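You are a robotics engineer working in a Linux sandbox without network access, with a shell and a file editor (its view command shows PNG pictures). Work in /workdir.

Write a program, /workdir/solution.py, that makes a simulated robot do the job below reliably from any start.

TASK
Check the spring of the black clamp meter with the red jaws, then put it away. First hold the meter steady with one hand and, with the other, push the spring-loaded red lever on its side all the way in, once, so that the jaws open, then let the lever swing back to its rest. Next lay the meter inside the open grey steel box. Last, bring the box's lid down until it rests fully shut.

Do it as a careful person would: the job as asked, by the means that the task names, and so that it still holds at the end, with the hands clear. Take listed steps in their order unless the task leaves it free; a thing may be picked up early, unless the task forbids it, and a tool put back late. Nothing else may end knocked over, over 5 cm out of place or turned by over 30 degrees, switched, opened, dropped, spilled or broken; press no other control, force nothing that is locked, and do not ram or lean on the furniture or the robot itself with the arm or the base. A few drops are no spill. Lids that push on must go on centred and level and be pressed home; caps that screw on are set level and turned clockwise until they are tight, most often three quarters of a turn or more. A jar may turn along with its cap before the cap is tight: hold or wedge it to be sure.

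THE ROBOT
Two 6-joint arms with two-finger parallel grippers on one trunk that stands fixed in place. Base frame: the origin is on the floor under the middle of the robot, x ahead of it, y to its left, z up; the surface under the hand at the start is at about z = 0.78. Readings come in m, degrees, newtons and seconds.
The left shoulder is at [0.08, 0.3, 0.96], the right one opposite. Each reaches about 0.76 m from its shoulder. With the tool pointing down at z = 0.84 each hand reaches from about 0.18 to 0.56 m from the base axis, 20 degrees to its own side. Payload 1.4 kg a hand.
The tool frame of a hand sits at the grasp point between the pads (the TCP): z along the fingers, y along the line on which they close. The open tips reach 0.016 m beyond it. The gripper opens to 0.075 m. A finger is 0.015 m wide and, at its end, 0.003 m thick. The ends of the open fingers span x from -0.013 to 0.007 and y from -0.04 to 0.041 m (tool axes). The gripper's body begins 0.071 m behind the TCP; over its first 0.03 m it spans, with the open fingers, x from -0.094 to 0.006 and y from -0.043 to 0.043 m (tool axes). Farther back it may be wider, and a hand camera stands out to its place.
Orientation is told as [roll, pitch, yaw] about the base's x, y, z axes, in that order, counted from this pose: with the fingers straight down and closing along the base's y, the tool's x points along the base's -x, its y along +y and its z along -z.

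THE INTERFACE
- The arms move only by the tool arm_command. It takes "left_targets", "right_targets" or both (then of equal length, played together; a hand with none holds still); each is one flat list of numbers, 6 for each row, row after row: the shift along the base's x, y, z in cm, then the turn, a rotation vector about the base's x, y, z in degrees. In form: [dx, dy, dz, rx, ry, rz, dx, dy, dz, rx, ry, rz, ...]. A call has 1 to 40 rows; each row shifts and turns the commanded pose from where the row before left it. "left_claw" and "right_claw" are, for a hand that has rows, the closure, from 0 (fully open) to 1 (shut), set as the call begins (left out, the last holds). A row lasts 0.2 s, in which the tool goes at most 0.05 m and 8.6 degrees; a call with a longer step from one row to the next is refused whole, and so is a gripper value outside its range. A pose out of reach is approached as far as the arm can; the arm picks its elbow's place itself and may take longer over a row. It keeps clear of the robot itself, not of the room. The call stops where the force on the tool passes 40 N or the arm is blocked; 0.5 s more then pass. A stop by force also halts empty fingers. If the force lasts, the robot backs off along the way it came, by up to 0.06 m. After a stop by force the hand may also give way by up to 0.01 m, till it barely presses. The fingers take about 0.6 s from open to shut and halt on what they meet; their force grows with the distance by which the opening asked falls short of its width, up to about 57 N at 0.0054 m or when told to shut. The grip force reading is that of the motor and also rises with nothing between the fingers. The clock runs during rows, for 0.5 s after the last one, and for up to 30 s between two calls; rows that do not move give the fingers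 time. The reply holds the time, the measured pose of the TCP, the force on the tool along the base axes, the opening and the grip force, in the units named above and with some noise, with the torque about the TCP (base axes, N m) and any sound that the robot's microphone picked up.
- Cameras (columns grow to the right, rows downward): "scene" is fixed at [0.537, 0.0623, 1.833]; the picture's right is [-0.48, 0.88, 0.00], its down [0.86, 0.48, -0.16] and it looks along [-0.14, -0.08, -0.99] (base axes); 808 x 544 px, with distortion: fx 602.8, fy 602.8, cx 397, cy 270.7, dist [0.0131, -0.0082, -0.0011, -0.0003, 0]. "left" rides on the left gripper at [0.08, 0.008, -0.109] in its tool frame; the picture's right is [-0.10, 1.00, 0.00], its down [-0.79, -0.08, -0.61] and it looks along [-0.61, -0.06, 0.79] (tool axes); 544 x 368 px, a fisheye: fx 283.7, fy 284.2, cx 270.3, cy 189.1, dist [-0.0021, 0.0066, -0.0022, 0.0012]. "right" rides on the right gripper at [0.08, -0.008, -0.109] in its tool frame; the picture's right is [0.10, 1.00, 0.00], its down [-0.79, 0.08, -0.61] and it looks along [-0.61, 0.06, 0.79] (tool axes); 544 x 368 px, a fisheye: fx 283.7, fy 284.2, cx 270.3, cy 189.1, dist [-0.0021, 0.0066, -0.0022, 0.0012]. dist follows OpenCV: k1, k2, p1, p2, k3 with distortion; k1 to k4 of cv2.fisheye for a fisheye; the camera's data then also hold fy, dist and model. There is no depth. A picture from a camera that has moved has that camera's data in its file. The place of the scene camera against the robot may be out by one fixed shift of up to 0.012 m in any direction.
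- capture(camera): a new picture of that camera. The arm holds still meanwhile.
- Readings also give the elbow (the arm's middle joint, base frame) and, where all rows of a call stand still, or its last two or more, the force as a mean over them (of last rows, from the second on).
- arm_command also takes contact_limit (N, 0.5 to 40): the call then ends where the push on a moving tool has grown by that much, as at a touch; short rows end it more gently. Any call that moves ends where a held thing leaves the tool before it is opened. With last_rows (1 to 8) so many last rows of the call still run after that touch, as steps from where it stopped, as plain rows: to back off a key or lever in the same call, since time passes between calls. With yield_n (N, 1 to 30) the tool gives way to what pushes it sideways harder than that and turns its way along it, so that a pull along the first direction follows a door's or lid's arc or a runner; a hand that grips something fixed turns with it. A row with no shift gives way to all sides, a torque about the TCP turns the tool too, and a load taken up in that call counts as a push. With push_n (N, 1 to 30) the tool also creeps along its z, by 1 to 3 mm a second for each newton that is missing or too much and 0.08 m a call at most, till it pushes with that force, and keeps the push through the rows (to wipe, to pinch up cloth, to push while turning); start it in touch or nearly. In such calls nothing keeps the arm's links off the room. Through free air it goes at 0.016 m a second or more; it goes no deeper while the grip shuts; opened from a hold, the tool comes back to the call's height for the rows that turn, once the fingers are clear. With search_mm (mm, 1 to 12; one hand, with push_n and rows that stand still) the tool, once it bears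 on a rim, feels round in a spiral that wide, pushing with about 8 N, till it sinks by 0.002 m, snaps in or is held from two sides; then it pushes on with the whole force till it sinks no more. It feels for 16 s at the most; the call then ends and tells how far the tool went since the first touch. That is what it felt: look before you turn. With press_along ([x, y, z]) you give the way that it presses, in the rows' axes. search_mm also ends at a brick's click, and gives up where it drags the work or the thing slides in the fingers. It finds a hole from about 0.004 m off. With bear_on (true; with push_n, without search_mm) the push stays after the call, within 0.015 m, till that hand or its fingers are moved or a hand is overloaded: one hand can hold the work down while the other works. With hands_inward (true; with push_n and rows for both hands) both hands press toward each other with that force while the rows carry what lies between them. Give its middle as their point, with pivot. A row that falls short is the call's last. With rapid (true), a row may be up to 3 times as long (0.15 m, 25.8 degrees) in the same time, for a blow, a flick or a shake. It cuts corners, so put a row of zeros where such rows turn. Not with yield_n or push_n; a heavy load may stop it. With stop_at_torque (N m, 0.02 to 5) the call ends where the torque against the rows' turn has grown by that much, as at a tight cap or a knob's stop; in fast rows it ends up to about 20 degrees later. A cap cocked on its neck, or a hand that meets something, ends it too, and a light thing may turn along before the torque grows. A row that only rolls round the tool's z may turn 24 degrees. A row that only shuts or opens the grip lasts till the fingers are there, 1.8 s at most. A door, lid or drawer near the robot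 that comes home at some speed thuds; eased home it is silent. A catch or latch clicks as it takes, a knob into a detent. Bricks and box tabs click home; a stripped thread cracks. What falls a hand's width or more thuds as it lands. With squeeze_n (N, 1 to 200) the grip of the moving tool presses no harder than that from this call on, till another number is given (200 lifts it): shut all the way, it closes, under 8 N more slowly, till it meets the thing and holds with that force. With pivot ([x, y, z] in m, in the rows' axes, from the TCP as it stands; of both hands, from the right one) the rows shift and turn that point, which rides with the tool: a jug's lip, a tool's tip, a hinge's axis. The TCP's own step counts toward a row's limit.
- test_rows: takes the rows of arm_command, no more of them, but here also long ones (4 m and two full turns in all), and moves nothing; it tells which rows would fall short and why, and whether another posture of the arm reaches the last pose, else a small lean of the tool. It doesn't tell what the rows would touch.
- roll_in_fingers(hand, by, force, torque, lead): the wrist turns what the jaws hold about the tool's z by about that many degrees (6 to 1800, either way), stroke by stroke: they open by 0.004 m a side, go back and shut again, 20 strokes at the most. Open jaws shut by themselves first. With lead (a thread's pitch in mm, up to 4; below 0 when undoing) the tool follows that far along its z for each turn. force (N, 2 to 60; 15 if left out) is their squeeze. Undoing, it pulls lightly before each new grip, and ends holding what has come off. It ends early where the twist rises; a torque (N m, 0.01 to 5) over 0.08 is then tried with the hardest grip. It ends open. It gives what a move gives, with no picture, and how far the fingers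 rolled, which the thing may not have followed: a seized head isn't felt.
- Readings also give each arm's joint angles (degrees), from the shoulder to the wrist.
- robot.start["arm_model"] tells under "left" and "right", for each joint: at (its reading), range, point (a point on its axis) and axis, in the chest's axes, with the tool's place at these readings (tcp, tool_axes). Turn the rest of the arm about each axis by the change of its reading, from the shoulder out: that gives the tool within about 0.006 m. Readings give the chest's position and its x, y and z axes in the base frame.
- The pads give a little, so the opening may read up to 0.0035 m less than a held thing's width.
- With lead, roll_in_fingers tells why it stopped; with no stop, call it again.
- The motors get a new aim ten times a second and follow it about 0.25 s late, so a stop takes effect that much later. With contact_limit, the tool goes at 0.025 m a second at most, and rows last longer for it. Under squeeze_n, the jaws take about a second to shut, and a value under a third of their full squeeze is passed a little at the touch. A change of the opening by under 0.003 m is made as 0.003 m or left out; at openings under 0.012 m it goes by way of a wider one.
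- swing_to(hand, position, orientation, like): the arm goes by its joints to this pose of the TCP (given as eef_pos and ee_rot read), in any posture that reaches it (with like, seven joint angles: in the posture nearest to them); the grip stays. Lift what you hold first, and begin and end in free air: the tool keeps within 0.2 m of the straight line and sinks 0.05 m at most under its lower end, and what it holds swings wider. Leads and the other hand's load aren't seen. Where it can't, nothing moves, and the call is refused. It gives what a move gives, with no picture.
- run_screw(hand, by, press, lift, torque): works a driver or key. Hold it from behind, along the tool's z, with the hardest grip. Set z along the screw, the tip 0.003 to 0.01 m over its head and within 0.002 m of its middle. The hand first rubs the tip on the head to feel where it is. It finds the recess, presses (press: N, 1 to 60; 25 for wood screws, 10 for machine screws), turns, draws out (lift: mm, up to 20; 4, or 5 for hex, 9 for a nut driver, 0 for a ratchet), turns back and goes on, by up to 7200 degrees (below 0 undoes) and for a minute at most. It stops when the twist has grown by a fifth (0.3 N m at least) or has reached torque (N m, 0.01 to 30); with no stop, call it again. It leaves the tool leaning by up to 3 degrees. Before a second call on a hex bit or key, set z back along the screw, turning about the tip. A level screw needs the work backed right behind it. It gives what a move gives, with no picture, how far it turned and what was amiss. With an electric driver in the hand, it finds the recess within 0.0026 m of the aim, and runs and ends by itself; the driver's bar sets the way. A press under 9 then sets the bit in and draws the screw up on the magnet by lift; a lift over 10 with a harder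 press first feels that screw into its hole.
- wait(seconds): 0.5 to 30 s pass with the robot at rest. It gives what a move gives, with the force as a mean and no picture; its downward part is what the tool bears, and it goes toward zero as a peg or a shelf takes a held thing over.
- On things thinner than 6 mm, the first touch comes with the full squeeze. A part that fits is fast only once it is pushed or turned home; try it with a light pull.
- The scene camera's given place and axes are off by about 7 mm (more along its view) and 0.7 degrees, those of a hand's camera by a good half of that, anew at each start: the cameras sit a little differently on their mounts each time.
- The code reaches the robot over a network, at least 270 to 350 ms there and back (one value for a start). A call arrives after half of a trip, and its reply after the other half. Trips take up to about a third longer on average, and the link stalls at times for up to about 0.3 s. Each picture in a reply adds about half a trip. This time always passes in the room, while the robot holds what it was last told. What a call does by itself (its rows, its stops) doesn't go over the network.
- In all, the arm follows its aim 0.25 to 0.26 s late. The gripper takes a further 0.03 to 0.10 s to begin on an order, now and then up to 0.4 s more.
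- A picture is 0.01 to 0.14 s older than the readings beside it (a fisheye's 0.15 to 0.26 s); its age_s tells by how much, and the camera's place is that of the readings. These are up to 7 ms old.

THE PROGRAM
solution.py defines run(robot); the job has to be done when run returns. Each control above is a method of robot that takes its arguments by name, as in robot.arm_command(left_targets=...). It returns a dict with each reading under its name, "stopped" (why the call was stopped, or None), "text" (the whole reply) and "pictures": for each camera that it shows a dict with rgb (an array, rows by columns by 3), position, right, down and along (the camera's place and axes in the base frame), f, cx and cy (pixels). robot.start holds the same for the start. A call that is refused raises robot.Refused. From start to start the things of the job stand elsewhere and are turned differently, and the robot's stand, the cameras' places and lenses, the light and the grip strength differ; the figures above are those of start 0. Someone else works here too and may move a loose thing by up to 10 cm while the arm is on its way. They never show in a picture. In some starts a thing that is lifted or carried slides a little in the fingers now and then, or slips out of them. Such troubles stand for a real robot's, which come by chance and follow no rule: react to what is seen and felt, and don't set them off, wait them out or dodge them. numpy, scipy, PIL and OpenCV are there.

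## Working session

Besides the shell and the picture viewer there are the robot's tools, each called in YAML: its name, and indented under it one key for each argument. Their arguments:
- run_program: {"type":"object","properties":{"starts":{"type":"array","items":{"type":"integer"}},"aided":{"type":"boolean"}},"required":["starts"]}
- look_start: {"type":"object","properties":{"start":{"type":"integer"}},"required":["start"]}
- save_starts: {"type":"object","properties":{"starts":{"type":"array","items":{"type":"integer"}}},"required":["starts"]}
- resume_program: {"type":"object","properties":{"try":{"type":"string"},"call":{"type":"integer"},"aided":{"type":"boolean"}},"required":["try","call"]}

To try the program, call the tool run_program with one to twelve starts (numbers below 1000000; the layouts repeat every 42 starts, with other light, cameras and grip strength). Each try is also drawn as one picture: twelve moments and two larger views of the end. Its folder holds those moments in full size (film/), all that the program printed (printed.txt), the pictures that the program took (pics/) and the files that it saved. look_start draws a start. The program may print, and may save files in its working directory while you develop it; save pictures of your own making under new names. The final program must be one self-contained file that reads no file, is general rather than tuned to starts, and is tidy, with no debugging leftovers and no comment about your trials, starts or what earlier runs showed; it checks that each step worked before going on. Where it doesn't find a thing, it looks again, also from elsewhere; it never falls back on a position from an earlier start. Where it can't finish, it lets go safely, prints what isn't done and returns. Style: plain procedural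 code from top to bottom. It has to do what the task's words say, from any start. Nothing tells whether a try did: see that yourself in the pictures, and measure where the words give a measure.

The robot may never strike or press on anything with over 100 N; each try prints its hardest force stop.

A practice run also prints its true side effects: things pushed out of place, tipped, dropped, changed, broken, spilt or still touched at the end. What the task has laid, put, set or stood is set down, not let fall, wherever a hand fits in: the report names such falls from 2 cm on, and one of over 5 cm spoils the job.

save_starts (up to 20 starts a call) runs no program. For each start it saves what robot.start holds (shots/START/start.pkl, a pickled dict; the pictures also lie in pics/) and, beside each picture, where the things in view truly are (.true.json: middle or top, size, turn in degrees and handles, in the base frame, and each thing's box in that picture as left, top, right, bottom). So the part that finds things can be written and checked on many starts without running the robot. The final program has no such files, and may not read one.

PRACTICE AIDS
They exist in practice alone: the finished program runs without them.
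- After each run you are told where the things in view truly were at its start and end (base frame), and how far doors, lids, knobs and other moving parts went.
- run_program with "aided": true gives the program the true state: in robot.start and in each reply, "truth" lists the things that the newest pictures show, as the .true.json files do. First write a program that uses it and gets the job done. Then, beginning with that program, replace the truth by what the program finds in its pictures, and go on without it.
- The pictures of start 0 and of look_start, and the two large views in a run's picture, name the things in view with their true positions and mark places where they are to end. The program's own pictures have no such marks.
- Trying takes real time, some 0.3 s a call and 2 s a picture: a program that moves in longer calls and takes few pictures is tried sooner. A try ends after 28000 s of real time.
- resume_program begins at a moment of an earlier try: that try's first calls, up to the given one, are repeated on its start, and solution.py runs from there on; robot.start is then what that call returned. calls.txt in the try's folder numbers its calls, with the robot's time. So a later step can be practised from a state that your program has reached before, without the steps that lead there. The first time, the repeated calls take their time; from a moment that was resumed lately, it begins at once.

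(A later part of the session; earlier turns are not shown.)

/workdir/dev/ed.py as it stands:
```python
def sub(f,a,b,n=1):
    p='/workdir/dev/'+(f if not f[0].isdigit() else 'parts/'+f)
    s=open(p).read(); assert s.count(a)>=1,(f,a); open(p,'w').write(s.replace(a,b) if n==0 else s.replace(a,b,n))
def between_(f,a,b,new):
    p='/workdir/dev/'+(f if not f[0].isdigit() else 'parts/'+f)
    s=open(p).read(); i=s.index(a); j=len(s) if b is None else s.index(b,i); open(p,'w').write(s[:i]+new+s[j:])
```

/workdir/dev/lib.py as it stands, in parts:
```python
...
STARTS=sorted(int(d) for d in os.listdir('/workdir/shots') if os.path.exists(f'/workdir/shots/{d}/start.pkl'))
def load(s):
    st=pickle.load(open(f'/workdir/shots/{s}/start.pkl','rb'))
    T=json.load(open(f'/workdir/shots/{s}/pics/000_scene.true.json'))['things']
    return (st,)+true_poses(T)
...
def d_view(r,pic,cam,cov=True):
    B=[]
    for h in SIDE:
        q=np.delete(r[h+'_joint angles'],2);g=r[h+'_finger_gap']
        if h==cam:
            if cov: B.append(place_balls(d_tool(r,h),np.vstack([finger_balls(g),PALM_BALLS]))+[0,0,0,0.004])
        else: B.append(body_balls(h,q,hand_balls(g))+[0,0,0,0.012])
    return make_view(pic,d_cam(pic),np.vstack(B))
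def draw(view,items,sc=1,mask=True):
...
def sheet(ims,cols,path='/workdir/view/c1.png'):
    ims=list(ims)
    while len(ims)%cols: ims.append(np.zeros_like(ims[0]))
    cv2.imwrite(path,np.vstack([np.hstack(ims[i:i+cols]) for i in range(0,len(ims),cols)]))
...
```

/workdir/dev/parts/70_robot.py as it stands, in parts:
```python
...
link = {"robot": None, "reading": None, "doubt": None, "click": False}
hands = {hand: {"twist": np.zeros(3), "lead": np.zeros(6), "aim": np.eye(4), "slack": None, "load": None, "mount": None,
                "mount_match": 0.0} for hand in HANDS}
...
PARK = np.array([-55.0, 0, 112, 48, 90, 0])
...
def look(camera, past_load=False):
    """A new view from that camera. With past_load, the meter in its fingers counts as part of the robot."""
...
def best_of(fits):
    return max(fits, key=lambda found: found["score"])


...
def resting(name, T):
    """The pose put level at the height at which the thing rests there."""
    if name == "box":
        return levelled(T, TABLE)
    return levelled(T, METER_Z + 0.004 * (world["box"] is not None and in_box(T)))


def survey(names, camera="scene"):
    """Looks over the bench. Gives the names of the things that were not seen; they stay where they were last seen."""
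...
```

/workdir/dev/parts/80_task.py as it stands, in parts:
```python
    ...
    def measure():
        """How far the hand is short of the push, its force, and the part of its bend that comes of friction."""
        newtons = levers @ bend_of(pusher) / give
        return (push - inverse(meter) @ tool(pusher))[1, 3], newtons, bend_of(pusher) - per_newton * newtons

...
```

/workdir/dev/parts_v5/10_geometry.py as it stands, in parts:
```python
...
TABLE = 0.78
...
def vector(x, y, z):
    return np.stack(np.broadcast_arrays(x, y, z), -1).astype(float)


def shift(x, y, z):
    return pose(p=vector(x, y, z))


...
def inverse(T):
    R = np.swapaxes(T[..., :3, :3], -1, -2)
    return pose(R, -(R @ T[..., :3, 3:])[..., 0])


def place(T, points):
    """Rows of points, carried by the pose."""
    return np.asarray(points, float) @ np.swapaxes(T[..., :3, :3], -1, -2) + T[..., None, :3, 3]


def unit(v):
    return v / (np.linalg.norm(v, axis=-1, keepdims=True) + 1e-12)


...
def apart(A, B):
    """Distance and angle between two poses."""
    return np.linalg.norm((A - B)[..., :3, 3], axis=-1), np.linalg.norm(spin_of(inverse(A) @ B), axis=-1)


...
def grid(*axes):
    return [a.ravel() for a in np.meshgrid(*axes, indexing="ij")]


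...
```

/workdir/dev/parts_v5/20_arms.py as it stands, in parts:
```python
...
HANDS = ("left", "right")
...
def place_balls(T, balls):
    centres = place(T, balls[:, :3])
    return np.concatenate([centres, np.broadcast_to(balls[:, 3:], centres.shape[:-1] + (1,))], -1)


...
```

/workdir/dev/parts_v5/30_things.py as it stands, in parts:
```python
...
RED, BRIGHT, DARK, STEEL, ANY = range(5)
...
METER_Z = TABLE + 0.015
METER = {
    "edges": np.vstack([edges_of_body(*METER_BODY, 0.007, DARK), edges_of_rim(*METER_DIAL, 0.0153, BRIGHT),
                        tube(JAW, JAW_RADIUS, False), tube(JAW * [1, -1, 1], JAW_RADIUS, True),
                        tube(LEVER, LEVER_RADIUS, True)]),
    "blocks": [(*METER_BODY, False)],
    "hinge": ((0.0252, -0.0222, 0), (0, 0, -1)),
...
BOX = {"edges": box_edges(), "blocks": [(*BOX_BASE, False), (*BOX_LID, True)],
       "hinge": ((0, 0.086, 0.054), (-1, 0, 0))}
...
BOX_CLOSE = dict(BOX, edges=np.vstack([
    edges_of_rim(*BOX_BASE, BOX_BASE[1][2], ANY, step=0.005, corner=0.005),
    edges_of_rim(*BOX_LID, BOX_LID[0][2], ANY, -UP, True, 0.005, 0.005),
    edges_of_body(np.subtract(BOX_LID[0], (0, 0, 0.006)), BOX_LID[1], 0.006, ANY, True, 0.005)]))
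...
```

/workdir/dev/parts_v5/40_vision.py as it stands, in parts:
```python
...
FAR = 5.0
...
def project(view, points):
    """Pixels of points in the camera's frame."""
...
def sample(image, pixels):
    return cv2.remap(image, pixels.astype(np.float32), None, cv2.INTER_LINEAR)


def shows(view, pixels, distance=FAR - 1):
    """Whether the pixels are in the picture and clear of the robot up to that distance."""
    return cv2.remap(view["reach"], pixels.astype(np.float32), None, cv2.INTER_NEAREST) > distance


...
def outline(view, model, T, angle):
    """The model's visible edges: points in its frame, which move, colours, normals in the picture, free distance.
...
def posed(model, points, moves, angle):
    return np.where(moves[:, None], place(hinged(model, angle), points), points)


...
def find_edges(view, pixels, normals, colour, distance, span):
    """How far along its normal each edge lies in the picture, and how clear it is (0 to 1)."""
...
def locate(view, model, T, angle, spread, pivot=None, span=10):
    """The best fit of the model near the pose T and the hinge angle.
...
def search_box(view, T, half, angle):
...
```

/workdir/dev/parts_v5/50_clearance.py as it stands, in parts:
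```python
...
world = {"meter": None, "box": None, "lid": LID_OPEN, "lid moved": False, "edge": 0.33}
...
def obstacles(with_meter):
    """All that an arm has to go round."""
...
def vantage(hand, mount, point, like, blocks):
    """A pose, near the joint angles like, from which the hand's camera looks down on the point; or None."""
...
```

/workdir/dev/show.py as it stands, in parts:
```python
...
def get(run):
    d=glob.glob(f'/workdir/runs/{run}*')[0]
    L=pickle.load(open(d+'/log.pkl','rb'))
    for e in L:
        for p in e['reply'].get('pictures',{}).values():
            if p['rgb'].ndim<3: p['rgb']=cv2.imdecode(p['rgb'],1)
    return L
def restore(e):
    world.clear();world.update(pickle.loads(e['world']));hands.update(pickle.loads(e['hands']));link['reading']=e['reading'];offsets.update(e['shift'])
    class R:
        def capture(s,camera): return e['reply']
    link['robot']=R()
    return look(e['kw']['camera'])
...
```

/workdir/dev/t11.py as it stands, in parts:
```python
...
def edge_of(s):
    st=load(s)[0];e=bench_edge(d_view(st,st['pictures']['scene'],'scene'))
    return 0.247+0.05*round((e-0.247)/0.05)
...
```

```bash
cd /workdir/dev; cat > t56.py <<'E'
"""colour statistics of the true bench for each camera"""
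from t11 import *
EDGE={s:edge_of(s) for s in STARTS if s<42}
pickle.dump(EDGE,open('edges.pkl','wb'))
rows=[]
for s in STARTS:
    st,M,B=load(s)
    for cam in ('scene','left','right'):
        v=d_view(st,st['pictures'][cam],cam)
        e=EDGE[s%42]
        x,y=np.meshgrid(np.arange(e+.02,e+.25,.004),np.arange(-.6,.6,.004));P=vector(x,y,TABLE)
        pc=place(inverse(v['camera']),P);px=project(v,pc);ok=shows(v,px)&(pc[...,2]>0.02)
        if B is not None: ok&=np.hypot(x-B[0,3],y-B[1,3])>.22
        if M is not None: ok&=np.hypot(x-M[0,3],y-M[1,3])>.1
        if ok.sum()<200: continue
        rgb=sample(cv2.GaussianBlur(v['rgb'].astype(np.float32),(0,0),0.9),px)[ok]
        r,g,b=np.log(rgb+6).T;warm,hue,light=r-b,r+b-2*g,rgb.mean(1)
        rows.append((s,('scene','left','right').index(cam),np.percentile(light,65),np.percentile(warm,60),np.median(hue),v['wood'].mean(),sample(v['wood'],px)[ok].mean()))
R=np.array(rows);np.save('colours.npy',R)
for c in range(3):
    r=R[R[:,1]==c];print(c,len(r));print(np.percentile(r[:,2:],[0,2,10,50,90,98,100],axis=0))
    print(r[np.argsort(r[:,6])[:8]])
E
python t56.py
```

```text
0 159
[[ 88.7017   0.198   -0.2008   0.1703   0.0571]
 [125.3824   0.254   -0.1753   0.2012   0.7788]
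 [132.8619   0.2992  -0.1541   0.2466   0.907 ]
 [154.2907   0.3835  -0.127    0.3728   0.9869]
 [177.7471   0.4553  -0.093    0.4881   0.9976]
 [193.6201   0.5288  -0.0683   0.6183   0.9987]
 [208.0835   0.7166  -0.0579   0.6841   0.9989]]
[[  80.        0.      144.5307    0.7166   -0.0946    0.2294    0.0571]
 [1026.        0.      171.0883    0.2934   -0.0687    0.3728    0.7276]
 [  17.        0.      150.8786    0.2776   -0.093     0.2651    0.7369]
 [1064.        0.      153.4389    0.3416   -0.0692    0.2922    0.7757]
 [1022.        0.      167.5382    0.394    -0.1413    0.3433    0.7951]
 [  14.        0.      168.0553    0.389    -0.1278    0.338     0.8191]
 [  11.        0.      153.5242    0.4057   -0.1317    0.2552    0.8236]
 [1055.        0.      164.4368    0.3813   -0.1364    0.498     0.8506]]
1 159
[[118.0826   0.1775  -0.2085   0.1848   0.4456]
 [123.8961   0.2369  -0.1759   0.2003   0.4715]
 [133.6683   0.281   -0.1522   0.2341   0.777 ]
 [152.4721   0.3805  -0.1192   0.401    0.9698]
 [178.2168   0.461   -0.0744   0.5661   0.9971]
 [196.0134   0.5032  -0.0295   0.6148   0.9988]
 [231.2505   0.5555  -0.0059   0.6577   0.9994]]
[[1023.        1.      133.1169    0.2628   -0.0476    0.2001    0.4456]
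 [1116.        1.      159.6466    0.2458   -0.0545    0.1937    0.4519]
 [1065.        1.      139.5509    0.2894   -0.016     0.2297    0.4689]
 [1074.        1.      122.4279    0.3774   -0.078     0.2054    0.47  ]
 [  15.        1.      131.4859    0.3242   -0.0225    0.2163    0.4795]
 [1032.        1.      144.1546    0.368    -0.0838    0.2344    0.5419]
 [1033.        1.      177.8858    0.3206   -0.1174    0.3289    0.6067]
 [  25.        1.      145.1463    0.3565   -0.1089    0.2686    0.6169]]
2 159
[[112.1226   0.1397  -0.1835   0.2196   0.3965]
 [132.4645   0.2368  -0.1747   0.2654   0.9306]
 [141.9441   0.2846  -0.1563   0.388    0.964 ]
 [160.528    0.3805  -0.1218   0.5531   0.9948]
 [187.7526   0.4549  -0.0909   0.6363   0.9985]
 [200.5507   0.4977  -0.0729   0.6565   0.9989]
 [229.1255   0.5217  -0.0388   0.6782   0.9993]]
[[1021.        2.      185.2649    0.1397   -0.135     0.2617    0.3965]
 [1067.        2.      220.6678    0.3278   -0.1715    0.4718    0.7202]
 [1078.        2.      229.1255    0.2311   -0.0656    0.302     0.7379]
 [1088.        2.      156.9846    0.3901   -0.1308    0.528     0.9302]
 [1109.        2.      171.9786    0.4892   -0.1497    0.272     0.9327]
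 [  31.        2.      172.6473    0.2777   -0.1023    0.2196    0.9419]
 [1117.        2.      142.7334    0.3973   -0.1318    0.3925    0.9422]
 [1025.        2.      200.06      0.2733   -0.1171    0.3198    0.9433]]
```

```bash
cd /workdir/dev; cat > t57.py <<'E'
from show import *
L=get('048_start80');e=L[4];restore(L[3])
for edge in (0.247,0.297,0.347,0.397,0.416):
  world['edge']=edge
  blocks = obstacles(True) + [(shift(0, 0, TABLE), (world["edge"], -1, 0), (1, 1, 0.25))]
  for y in (-0.25,0.25,0):
    for hand in HANDS:
        T=vantage(hand,hands[hand]['mount'],(edge+0.15,y,TABLE),PARK,blocks)
        print(edge,y,hand,None if T is None else (T@hands[hand]['mount'])[:3,3])
E
python t57.py; cat > t58.py <<'E'
from show import *
for run in sys.argv[1:]:
  L=get(run);out={}
  for e in L:
    if e['name']!='capture': continue
    v=restore(e);w=v['wood']>0
    rgb=cv2.GaussianBlur(v['rgb'].astype(np.float32),(0,0),0.9)[w];r,g,b=np.log(rgb+6).T
    out.setdefault(e['kw']['camera'],[]).append('%d/%.2f/%.0f%%'%(np.percentile(rgb.mean(1),65),np.percentile(r-b,60),100*w.mean()))
  for k in out: print(run,k,' '.join(out[k]))
E
python t58.py 040_start61
```

```text
0.247 -0.25 left None
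0.247 -0.25 right None
0.247 0.25 left None
0.247 0.25 right None
0.247 0 left None
0.247 0 right None
0.297 -0.25 left None
0.297 -0.25 right [ 0.0961 -0.253   1.0207]
0.297 0.25 left [0.14   0.2451 1.0574]
0.297 0.25 right None
0.297 0 left None
0.297 0 right None
0.347 -0.25 left None
0.347 -0.25 right None
0.347 0.25 left None
0.347 0.25 right None
0.347 0 left None
0.347 0 right None
0.397 -0.25 left None
0.397 -0.25 right [ 0.2156 -0.1735  1.0104]
0.397 0.25 left [0.2082 0.1694 1.0094]
0.397 0.25 right None
0.397 0 left None
0.397 0 right None
0.416 -0.25 left None
0.416 -0.25 right None
0.416 0.25 left [0.2274 0.3556 1.0203]
0.416 0.25 right None
0.416 0 left None
0.416 0 right None
040_start61 scene 142/0.39/36% 151/0.39/43% 151/0.39/43% 151/0.39/43% 151/0.39/43% 151/0.39/43% 151/0.39/43% 151/0.39/43% 151/0.39/43% 140/0.39/29% 136/0.39/29% 151/0.39/43% 151/0.39/43% 153/0.39/45% 153/0.39/45% 160/0.39/47%
040_start61 right 124/0.44/66% 119/0.44/64% 129/0.44/64% 115/0.44/64% 123/0.44/66% 113/0.46/52% 125/0.47/55% 118/0.47/56% 117/0.46/58% 116/0.46/58% 118/0.46/56% 113/0.47/53% 126/0.45/56% 128/0.45/53% 129/0.45/51% 131/0.45/52% 129/0.45/46% 134/0.45/54% 134/0.46/52% 117/0.47/51% 116/0.46/55% 114/0.46/55% 113/0.46/52% 132/0.30/47% 132/0.30/48% 128/0.30/45% 135/0.28/47% 153/0.28/46% 113/0.30/55% 106/0.30/49% 109/0.30/55%
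040_start61 left 143/0.39/60% 138/0.39/57% 142/0.39/59% 143/0.40/57% 146/0.40/57% 110/0.40/36% 116/0.41/48% 147/0.39/27%
```

```bash
cd /workdir/dev; cat > t59.py <<'E'
from t11 import *
R=np.load('colours.npy');res={}
def old(free,light,warm,hue):
    wood=free&(light>60)&(light<235)&(warm>0.14)&(warm<0.65)&(abs(hue+0.14)<0.16)
    return np.percentile(light[wood],65),np.percentile(warm[wood],60),np.median(hue[wood])
def mk(n,lo,hi,first):
  def f(free,light,warm,hue):
    lit=free&(light>60)&(light<235)&(abs(hue+0.14)<0.16)
    w=np.percentile(warm[lit&(warm>0.14)&(warm<first)],70)
    for _ in range(n):
        wood=lit&(warm>w-lo)&(warm<w+hi);w=np.percentile(warm[wood],60)
    return np.percentile(light[wood],65),w,np.median(hue[wood])
  return f
F={'old':old,'a':mk(1,.24,.27,1),'b':mk(2,.24,.27,1),'c':mk(2,.18,.25,1),'d':mk(3,.15,.25,1)}
for s,c,l,w,h,_,_ in R:
    st=load(int(s))[0];cam=('scene','left','right')[int(c)];v=d_view(st,st['pictures'][cam],cam)
    rgb=cv2.GaussianBlur(v['rgb'].astype(np.float32),(0,0),0.7);light=rgb.mean(2)
    r,g,b=np.moveaxis(np.log(cv2.GaussianBlur(rgb,(0,0),0.6)+6),2,0)
    for k,f in F.items():
        a=f(v['reach']==FAR,light,r-b,r+b-2*g);res.setdefault(k,[]).append((a[0]/l,a[1]-w,a[2]-h))
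for k in F:
    a=np.array(res[k])
    for c in (0,1):
        b=a[(R[:,1]>0)==c];print(k,c,*np.percentile(b,[0,2,50,98,100],axis=0).T.round(2),'80:',a[R[:,0]==80][0].round(2))
E
python t59.py
```

```text
old 0 [0.62 0.65 0.91 1.02 1.08] [-0.18 -0.14 -0.02  0.01  0.01] [0.   0.   0.02 0.05 0.07] 80: [ 0.72 -0.18  0.07]
old 1 [0.56 0.82 0.96 1.01 1.07] [-0.08 -0.02  0.    0.03  0.05] [-0.09 -0.03  0.    0.01  0.04] 80: [ 0.72 -0.18  0.07]
a 0 [0.63 0.66 0.89 1.   1.08] [-0.14 -0.14 -0.03  0.    0.01] [0.   0.   0.02 0.05 0.06] 80: [ 0.77 -0.07  0.05]
a 1 [0.56 0.8  0.96 1.01 1.05] [-0.07 -0.01  0.01  0.03  0.04] [-0.09 -0.05  0.    0.01  0.04] 80: [ 0.77 -0.07  0.05]
b 0 [0.62 0.66 0.88 1.   1.08] [-0.17 -0.15 -0.03  0.    0.01] [0.   0.   0.02 0.05 0.06] 80: [ 0.77 -0.08  0.05]
b 1 [0.56 0.8  0.96 1.01 1.05] [-0.07 -0.01  0.    0.03  0.04] [-0.09 -0.04  0.    0.01  0.04] 80: [ 0.77 -0.08  0.05]
c 0 [0.65 0.66 0.89 1.01 1.09] [-0.15 -0.13 -0.02  0.    0.01] [0.   0.   0.02 0.05 0.06] 80: [ 0.77 -0.07  0.05]
c 1 [0.56 0.8  0.96 1.02 1.06] [-0.07 -0.01  0.01  0.04  0.05] [-0.1  -0.06  0.    0.01  0.04] 80: [ 0.77 -0.07  0.05]
d 0 [0.63 0.66 0.96 1.05 1.09] [-0.14 -0.09 -0.01  0.01  0.01] [-0.    0.    0.01  0.05  0.06] 80: [ 0.77 -0.07  0.05]
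d 1 [0.56 0.82 0.97 1.03 1.07] [-0.07 -0.01  0.01  0.04  0.05] [-0.1  -0.06  0.    0.01  0.04] 80: [ 0.77 -0.07  0.05]
```

```bash
cd /workdir/dev; cat > t60.py <<'E'
"""scene detection over all saved starts: t60.py tag"""
from lib import *
import lib,sys
from multiprocessing import Pool
EDGE=pickle.load(open('edges.pkl','rb'))
def one(s):
    st,M,B=load(s)
    class R:
        def capture(s,camera): return st
    link.update(robot=R(),reading=st);world.update(meter=None,box=None)
    fits=[];base=lib.best_of
    lib.best_of=lambda f:(lambda r:(fits.append(r),r)[1])(base(f))
    out=[s]
    for name,T in(('box',B),('meter',M)):
        fits.clear();survey([name]);f=fits[-1]
        d,a=apart(resting(name,f['pose']),T) if T is not None else (np.nan,np.nan)
        out+=[f['match'],f['points'],1000*d,a]
    lib.best_of=base
    return out+[1000*(world['edge']-EDGE[s%42])]
if __name__=='__main__':
    with Pool(2) as P: R=np.array(P.map(one,STARTS))
    np.save('scene_%s.npy'%sys.argv[1],R)
    np.set_printoptions(precision=2)
    print(np.nanpercentile(R[:,1:],[0,2,10,50,90,98,100],axis=0))
    print(R[(R[:,1]<0.66)|(R[:,3]>25)|(R[:,4]>4)|(abs(R[:,9])>20)])
    print('meter');print(R[(R[:,5]>0.55)&(R[:,6]>80)&~((R[:,7]<25)&(R[:,8]<6))]);print('unseen',R[(R[:,5]<=0.55)|(R[:,6]<=80)][:,[0,5,6,7]].T)
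E
time OMP_NUM_THREADS=1 python t60.py old
```

```text
[[  0.     0.     0.85   0.     0.14  87.     0.13   0.   -25.  ]
 [  0.23 116.32   1.22   0.01   0.19  99.     2.23   0.01 -16.68]
 [  0.66 148.     4.36   0.06   0.79 120.8    4.23   0.08  -9.  ]
 [  0.82 205.    12.16   0.44   0.93 208.    13.21   0.42   5.  ]
 [  0.92 232.    23.69   1.18   0.99 217.    24.82   1.36  19.  ]
 [  0.94 232.   381.03  93.57   1.   230.4  771.32 128.39  24.68]
 [  0.97 232.   937.9  179.89   1.   242.   873.3  175.7   73.  ]]
[[   5.      0.2   232.    440.11   31.53    1.    208.     14.15    0.29    7.  ]
 [   6.      0.92  165.     31.95    0.89    0.89  209.     30.83    0.99   19.  ]
 [  11.      0.65  232.     17.98    0.26    0.99  214.     20.17    0.24   23.  ]
 [  15.      0.72  160.     17.93    0.21    0.9   213.     17.89    0.41   21.  ]
 [  17.      0.66  222.     10.4     0.65    0.92  146.     12.41    0.42    1.  ]
 [  18.      0.88  178.     20.12    0.39    0.83  209.     21.17    0.81   23.  ]
 [  19.      0.78  218.     11.59    0.74    0.95  206.     13.87    0.83   21.  ]
 [  80.      0.42  232.     16.3     3.36    0.27  115.    779.72   20.28   73.  ]
 [1013.      0.      0.    937.9    94.      1.    208.     16.65    0.65   19.  ]
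 [1016.      0.79  220.     19.53    0.34    0.88  208.     20.76    1.03   25.  ]
 [1023.      0.45  156.     38.39  179.89    0.76  204.     13.61    0.12   17.  ]
 [1025.      0.82  232.     25.83    0.69    0.99  151.     26.32    0.23  -15.  ]
 [1028.      0.85  232.     29.7     0.11    0.88  232.     36.89    0.34  -25.  ]
 [1030.      0.85  203.     22.83    0.06    1.     98.     25.88    1.    -21.  ]
 [1044.      0.9   163.     18.43    0.36    0.91  216.     17.07    0.3    25.  ]
 [1046.      0.65  232.      7.18    1.27    0.27   87.    793.46   53.57   13.  ]
 [1047.      0.82  224.     14.42    0.77    0.96  114.     19.02    1.8    21.  ]
 [1052.      0.5   212.      5.5     2.46    0.9   100.      4.06    0.2     7.  ]
 [1065.      0.46  116.     70.84   89.86    0.91  213.     12.43    0.18   17.  ]
 [1071.      0.57  207.     20.52    0.02    0.98  101.     24.13    1.84   21.  ]
 [1073.      0.59  159.      9.08    2.22    0.77  216.     14.99    1.33    5.  ]
 [1085.      0.64  205.      9.99    0.3     0.85  197.     12.75    1.42    5.  ]
 [1089.      0.54  219.      6.01    0.31    0.98  117.      5.65    1.22   -3.  ]
 [1096.      0.8   228.     15.39    0.91    0.78  209.     13.61    1.11   23.  ]
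 [1097.      0.      0.    772.53  106.      0.97  208.      8.38    0.44    7.  ]
 [1104.      0.      0.    647.34  152.      0.97  208.     14.66    0.22    3.  ]
 [1107.      0.66  131.     58.39   91.32    0.96  242.      8.8     0.35   13.  ]
 [1122.      0.91  193.     29.67    0.18    0.84  218.     24.56    0.35   -1.  ]
 [1124.      0.65  211.     22.1     0.32    0.92  119.     15.72    1.1     3.  ]
 [1126.      0.9   232.     15.23    1.12    0.94  217.     21.29    0.43   25.  ]]
meter
[[   6.      0.92  165.     31.95    0.89    0.89  209.     30.83    0.99   19.  ]
 [1011.      0.88  203.     24.68    0.01    0.93  214.     30.06    1.07  -17.  ]
 [1025.      0.82  232.     25.83    0.69    0.99  151.     26.32    0.23  -15.  ]
 [1028.      0.85  232.     29.7     0.11    0.88  232.     36.89    0.34  -25.  ]
 [1030.      0.85  203.     22.83    0.06    1.     98.     25.88    1.    -21.  ]]
unseen [[  38.     39.     80.   1041.   1046.   1077.   1088.   1094.   1105.   1127.   1130.  ]
 [   0.29    0.14    0.27    0.36    0.27    0.14    0.22    0.25    0.18    0.18    0.26]
 [ 207.    212.    115.     91.     87.    204.    214.    121.    184.    171.    120.  ]
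 [ 643.08  757.92  779.72  772.68  793.46  505.27  321.66  873.3   588.24  730.73  764.15]]
real	3m27.712s
user	6m35.269s
sys	0m9.477s
```

```bash
cd /workdir/dev; cat > t61.py <<'E'
"""start pictures + steel map"""
from lib import *
import sys
ims=[]
for s in map(int,sys.argv[1:]):
    st,M,B=load(s);v=d_view(st,st['pictures']['scene'],'scene')
    c=project(v,place(inverse(v['camera']),[B[:3,3]+[0,0,0.05]]))[0]
    x0=int(np.clip(c[0]-150,0,v['rgb'].shape[1]-300));y0=int(np.clip(c[1]-150,0,v['rgb'].shape[0]-300))
    im=draw(v,[],1,True)[y0:y0+300,x0:x0+300]
    m=v['maps'][y0:y0+300,x0:x0+300];steel=m[...,STEEL]*np.clip(5*m[...,BRIGHT]-1.25,0,1)*(m[...,BRIGHT]<1.45)
    st_=np.uint8(255*np.dstack([steel,steel,m[...,STEEL]]))
    cv2.putText(im,str(s),(5,20),0,0.7,(255,255,0),2);ims.append(np.hstack([im,st_]))
sheet(ims,3)
E
python t61.py 5 1013 1023 1052 1065 1073 1089 1097 1104 1107 1071 80
```

```text
(no output)
```

View /workdir/view/c1.png

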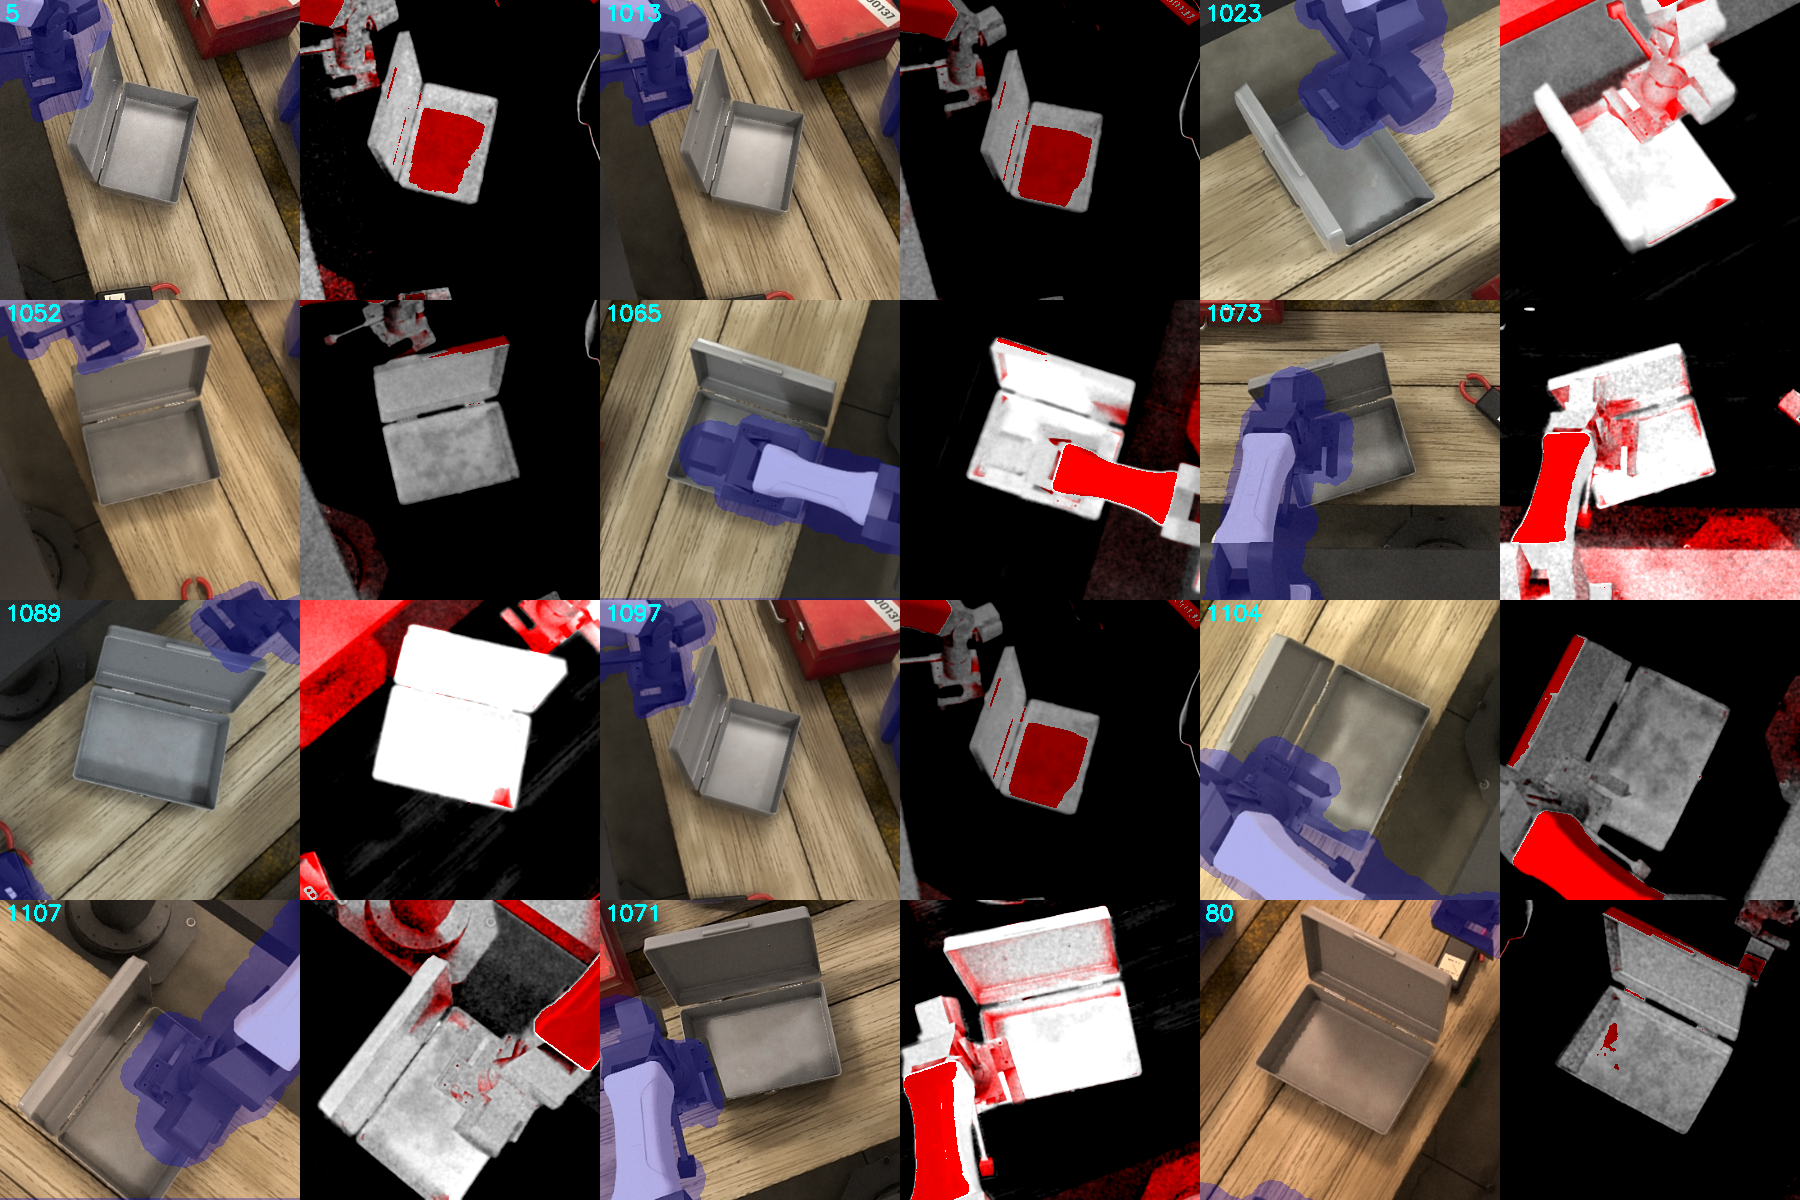

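```bash
cd /workdir/dev; python - <<'E'
from ed import *
between_('40_vision.py','def make_view(','def project(','''def robot_reach(view, balls):
    """For each pixel, how far off the robot shows in it."""
    reach = np.full(view["rgb"].shape[:2], FAR, np.float32)
    balls = place_balls(inverse(view["camera"]), balls)
    balls = balls[balls[:, 2] > 0.02, None]
    across, turn = unit(np.cross(balls[..., :3], (0.6, 0.8, 0))), np.linspace(0, 2 * np.pi, 13)[:-1, None]
    rings = np.cos(turn) * across + np.sin(turn) * np.cross(unit(balls[..., :3]), across)
    rings, distances = project(view, balls[..., :3] + balls[..., 3:] * rings), np.linalg.norm(balls[:, 0, :3], axis=1)
    for k in np.argsort(-distances):
        cv2.fillConvexPoly(reach, np.round(rings[k]).astype(np.int32), float(distances[k]))
    reach[:2], reach[-2:], reach[:, :2], reach[:, -2:] = 0, 0, 0, 0
    return reach


def bench_pixels(view):
    """Where the middle of the bench lies in the picture."""
    top = vector(*grid(np.linspace(0.34, 0.64, 7), np.linspace(-0.6, 0.6, 25), TABLE))
    top, inside = place(inverse(view["camera"]), top), np.zeros(view["rgb"].shape[:2], np.uint8)
    if np.any(top[:, 2] > 0):
        cv2.fillConvexPoly(inside, cv2.convexHull(project(view, top[top[:, 2] > 0]).astype(np.int32)), 1)
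    return inside > 0


def make_view(picture, camera, robot_balls):
    """A picture with its camera's pose and its colour maps, which take the bench's wood as their measure."""
    view = dict(picture, camera=camera)
    view["reach"] = robot_reach(view, robot_balls)
    rgb = cv2.GaussianBlur(picture["rgb"].astype(np.float32), (0, 0), 0.7)
    r, g, b = np.moveaxis(np.log(cv2.GaussianBlur(rgb, (0, 0), 0.6) + 6), 2, 0)
    light, warm, hue = rgb.mean(2), r - b, r + b - 2 * g
    woody = (view["reach"] == FAR) & (light > 60) & (light < 235) & (abs(hue + 0.14) < 0.16)
    wood = woody & (warm > 0.12) & bench_pixels(view)
    level, warmth, tint = 130.0, 0.38, -0.13
    if wood.mean() > 0.02:
        level, warmth, tint = np.percentile(light[wood], 65), np.percentile(warm[wood], 60), np.median(hue[wood])
    off_steel = np.hypot(warm - warmth + 0.32, 0.5 * (hue - tint - 0.11))
    view["wood"] = (woody & (abs(warm - warmth) < 0.22)).astype(np.float32)
    view["maps"] = np.stack([np.clip((r - g - (warmth + tint) / 2 - 0.1) / 0.7, 0, 1),
                             np.clip(light / level, 0, 1.5),
                             np.clip(1.6 - 1.6 * light / level, 0, 1.6),
                             np.clip(1.15 - off_steel / 0.25, 0, 1)], -1).astype(np.float32)
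    return view


''')
E
time OMP_NUM_THREADS=1 python t60.py new
```

```text
[[  0.55  99.     0.39   0.     0.14  97.     0.49   0.   -25.  ]
 [  0.6  126.8    1.05   0.01   0.19 100.     2.25   0.01 -16.68]
 [  0.68 149.8    4.44   0.05   0.81 121.8    4.32   0.07  -9.  ]
 [  0.81 206.    12.04   0.37   0.94 208.    13.12   0.42   5.  ]
 [  0.9  232.    20.74   0.94   0.99 217.    24.24   1.4   19.  ]
 [  0.93 232.    29.74   1.59   1.   230.4  762.46 105.75  23.  ]
 [  0.96 232.    58.73  91.14   1.   242.   780.84 174.44  25.  ]]
[[   5.      0.66  206.     13.67    0.09    1.    208.     13.83    0.61    7.  ]
 [   6.      0.92  165.     32.05    0.87    0.89  209.     30.91    0.99   19.  ]
 [  11.      0.66  232.     18.11    0.28    0.99  214.     20.17    0.24   23.  ]
 [  15.      0.7   160.     18.1     0.22    0.9   213.     17.91    0.41   21.  ]
 [  16.      0.65  181.     16.78    0.29    1.    207.     17.6     0.7     3.  ]
 [  17.      0.58  222.     12.29    1.09    0.92  146.     12.4     0.42    1.  ]
 [  18.      0.85  178.     20.28    0.37    0.85  209.     21.34    0.85   23.  ]
 [  19.      0.78  218.     11.25    0.64    0.95  206.     13.87    0.83   21.  ]
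 [  24.      0.6   188.      8.01    1.95    0.94  212.      7.68    0.21   11.  ]
 [1011.      0.88  203.     25.43    0.25    0.94  214.     29.95    1.07  -17.  ]
 [1016.      0.78  220.     19.94    0.27    0.91  208.     20.28    1.07   25.  ]
 [1024.      0.65  209.     24.33    0.48    0.97  220.     23.04    0.55  -13.  ]
 [1025.      0.81  232.     25.88    0.67    0.99  151.     26.33    0.22  -15.  ]
 [1028.      0.73  232.     30.48    0.17    0.86  232.     36.86    0.34  -25.  ]
 [1030.      0.67  203.     22.89    0.13    1.     97.     26.07    1.24  -21.  ]
 [1044.      0.88  164.     18.11    0.38    0.89  216.     17.08    0.3    25.  ]
 [1047.      0.82  224.     13.78    0.71    0.96  114.     18.99    1.84   21.  ]
 [1071.      0.57  207.     20.58    0.06    0.98  101.     24.13    1.85   21.  ]
 [1089.      0.55  219.      6.04    0.29    0.97  117.      5.65    1.22   -3.  ]
 [1096.      0.8   229.     15.41    0.93    0.79  209.     13.72    1.08   23.  ]
 [1107.      0.64  133.     58.73   91.14    0.97  242.      8.77    0.33   13.  ]
 [1122.      0.9   193.     30.71    0.15    0.84  218.     24.6     0.34   -1.  ]
 [1124.      0.65  210.     21.55    0.11    0.86  120.     15.      2.42    3.  ]
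 [1126.      0.9   232.     15.22    1.04    0.93  217.     21.35    0.45   25.  ]]
meter
[[   6.      0.92  165.     32.05    0.87    0.89  209.     30.91    0.99   19.  ]
 [1011.      0.88  203.     25.43    0.25    0.94  214.     29.95    1.07  -17.  ]
 [1025.      0.81  232.     25.88    0.67    0.99  151.     26.33    0.22  -15.  ]
 [1028.      0.73  232.     30.48    0.17    0.86  232.     36.86    0.34  -25.  ]
 [1030.      0.67  203.     22.89    0.13    1.     97.     26.07    1.24  -21.  ]]
unseen [[  38.     39.     80.   1046.   1077.   1088.   1094.   1105.   1127.   1130.  ]
 [   0.19    0.14    0.28    0.21    0.14    0.19    0.28    0.19    0.18    0.2 ]
 [ 218.    212.    118.    121.    204.    214.    137.    184.    171.    119.  ]
 [ 640.62  757.79  775.27  765.47  505.26  321.58  780.84  588.23  730.67  763.35]]
real	2m41.473s
user	5m9.076s
sys	0m7.489s
```

```bash
cd /workdir/dev; cat > t62.py <<'E'
"""which box edge points match"""
from lib import *
import sys
ims=[]
for s in map(int,sys.argv[1:]):
    st,M,B=load(s)
    class R:
        def capture(s,camera): return st
    link.update(robot=R(),reading=st);v=look('scene')
    f=best_of(locate(v,BOX,T,105,(0.01,0.01,0.004,1,1,5,0.1),span=8) for T in search_box(v,shift(0.48,0,METER_Z),(0.24,0.46),105))
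    p,mv,col,n,dist=outline(v,BOX,f['pose'],105);px=project(v,place(inverse(v['camera'])@f['pose'],posed(BOX,p,mv,105)))
    off,clear=find_edges(v,px,n,col,dist,2)
    c=px.mean(0);x0=int(np.clip(c[0]-130,0,v['rgb'].shape[1]-260));y0=int(np.clip(c[1]-130,0,v['rgb'].shape[0]-260))
    im=cv2.resize(v['rgb'][y0:y0+260,x0:x0+260,::-1],None,fx=2,fy=2,interpolation=cv2.INTER_CUBIC)
    for (u,w),o,k in zip(px,off,clear): cv2.circle(im,(int((u-x0)*2),int((w-y0)*2)),2,(0,255*float(k),255*(1-float(k))) if abs(o)<1.5 or k<.3 else (255,0,255),-1)
    cv2.putText(im,'%d %.2f'%(s,f['match']),(5,20),0,0.7,(255,255,0),2);ims.append(im)
sheet(ims,3)
E
python t62.py 1089 1071 17 24 1107 1124
```

```text
(no output)
```

View /workdir/view/c1.png

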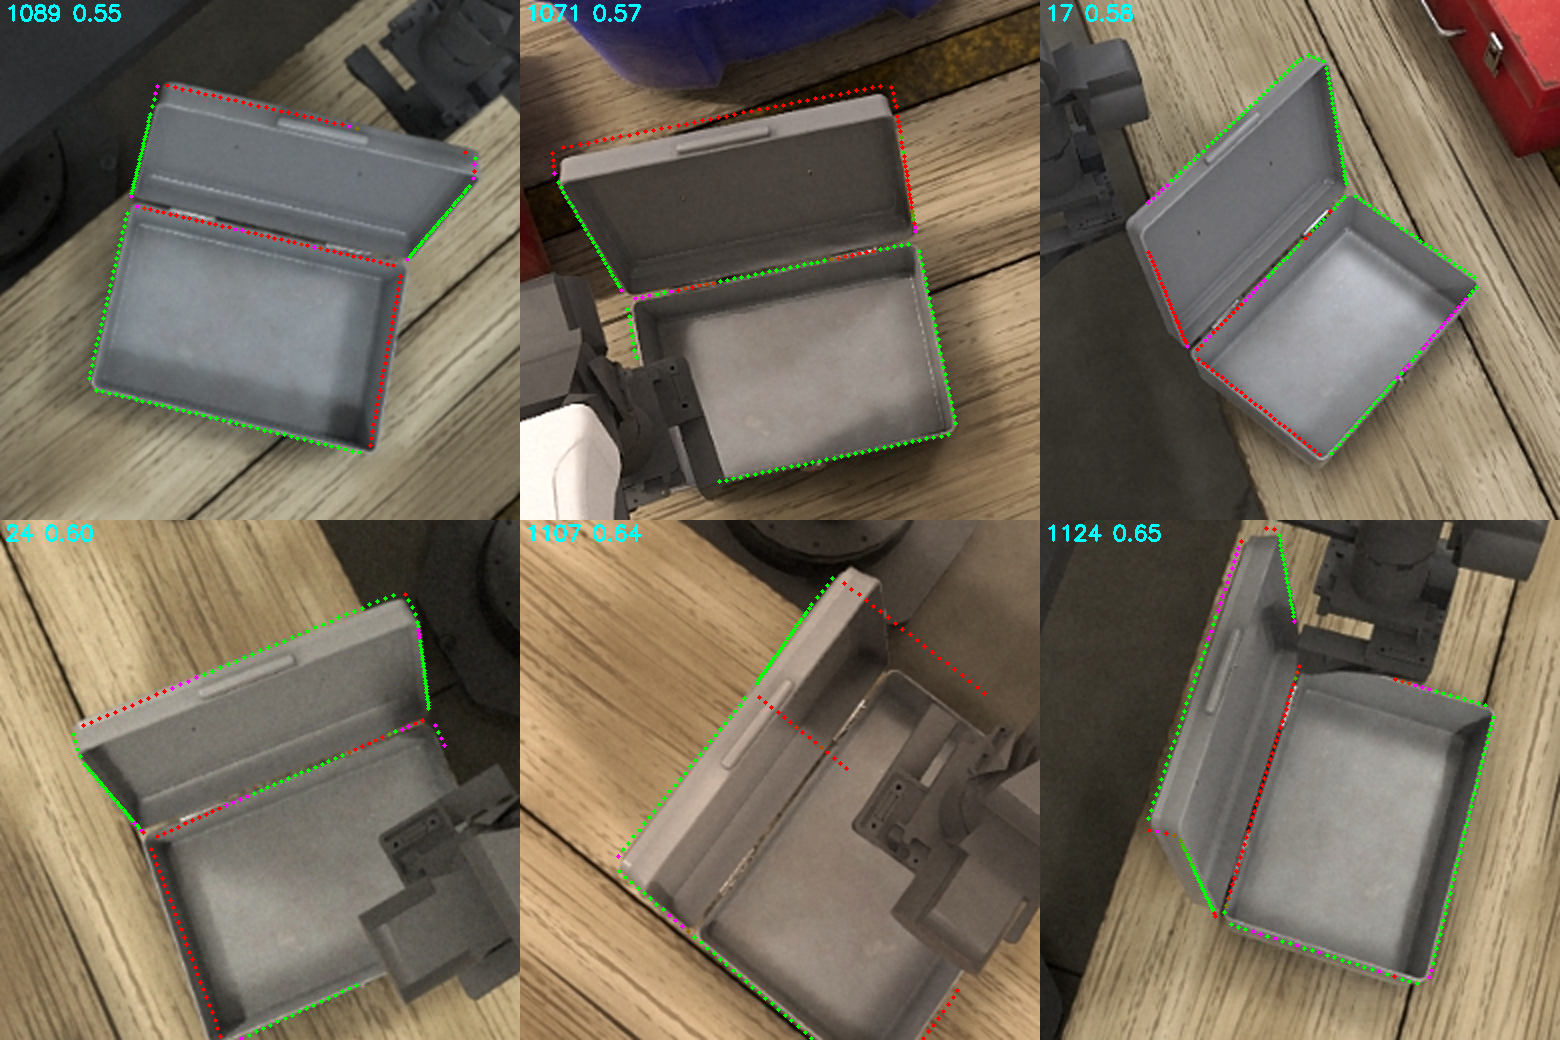

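```bash
cd /workdir/dev; cat > t63.py <<'E'
"""old vs new colour measure on logged hand views"""
from show import *
import lib
from multiprocessing import Pool
new=lib.make_view
src=open('parts_v5/40_vision.py').read();ns=dict(lib.__dict__);exec(src[src.index('def make_view'):src.index('def project')],ns);old=ns['make_view']
def one(run):
    L=get(run);out=[]
    for e in L:
        if e['name']!='capture' or e['n']%2: continue
        for kind in('meter','box'):
            F=[f for f in e.get('fits',[]) if f[0]==kind]
            if not F: continue
            _,cam,f=max(F,key=lambda f:f[2]['score']);r=[]
            if f['match']<0.3: continue
            sc=e['kw']['camera']=='scene'
            for mv in(old,new):
                lib.make_view=mv;v=restore(e);v['camera']=cam
                r.append(locate(v,METER if kind=='meter' else BOX if sc else BOX_CLOSE,f['pose'],f['angle'],(0.006,0.006,0.005,2,2,3,0.1),span=8))
            out.append((int(run.split('start')[1]),e['n'],2*sc+(kind=='box'),r[0]['match'],r[1]['match'],1000*apart(r[0]['pose'],r[1]['pose'])[0]))
    return out
if __name__=='__main__':
    runs=[os.path.basename(d) for d in sorted(glob.glob('../runs/040_*')+glob.glob('../runs/048_*')) if 'start80' not in d]
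    with Pool(2) as P: R=np.array(sum(P.map(one,runs),[]))
    np.set_printoptions(precision=2)
    for k,n in enumerate(('hand meter','hand box','scene meter','scene box')):
        r=R[R[:,2]==k];print(n,len(r),'old',np.percentile(r[:,3],[0,2,10,50]),'new',np.percentile(r[:,4],[0,2,10,50]),'diff',np.percentile(r[:,4]-r[:,3],[0,2,50,98,100]),'mm',np.percentile(r[:,5],[50,90,98,100]))
    print(R[(R[:,4]-R[:,3]<-0.08)|(R[:,5]>4)])
E
time OMP_NUM_THREADS=1 python t63.py
```

```text
hand meter 309 old [0.43 0.72 0.82 0.93] new [0.43 0.72 0.82 0.93] diff [-0.04 -0.01 -0.    0.01  0.02] mm [0.01 0.05 0.19 0.6 ]
hand box 56 old [0.48 0.49 0.7  0.8 ] new [0.47 0.48 0.69 0.81] diff [-0.09 -0.07  0.    0.12  0.14] mm [0.52 2.05 2.85 4.3 ]
scene meter 84 old [0.65 0.68 0.75 0.94] new [0.67 0.68 0.76 0.93] diff [-0.06 -0.03 -0.    0.03  0.05] mm [0.04 0.26 0.85 0.95]
scene box 80 old [0.58 0.6  0.71 0.8 ] new [0.58 0.59 0.7  0.81] diff [-0.15 -0.12  0.    0.05  0.06] mm [0.52 1.91 2.5  2.6 ]
[[ 61.   134.     1.     0.77   0.68   0.51]
 [ 64.   130.     3.     0.85   0.7    2.54]
 [ 66.     4.     3.     0.95   0.83   1.31]
 [ 70.   126.     1.     0.79   0.81   4.3 ]
 [ 71.   112.     3.     0.89   0.76   0.4 ]]
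real	0m58.081s
user	1m45.200s
sys	0m4.148s
```

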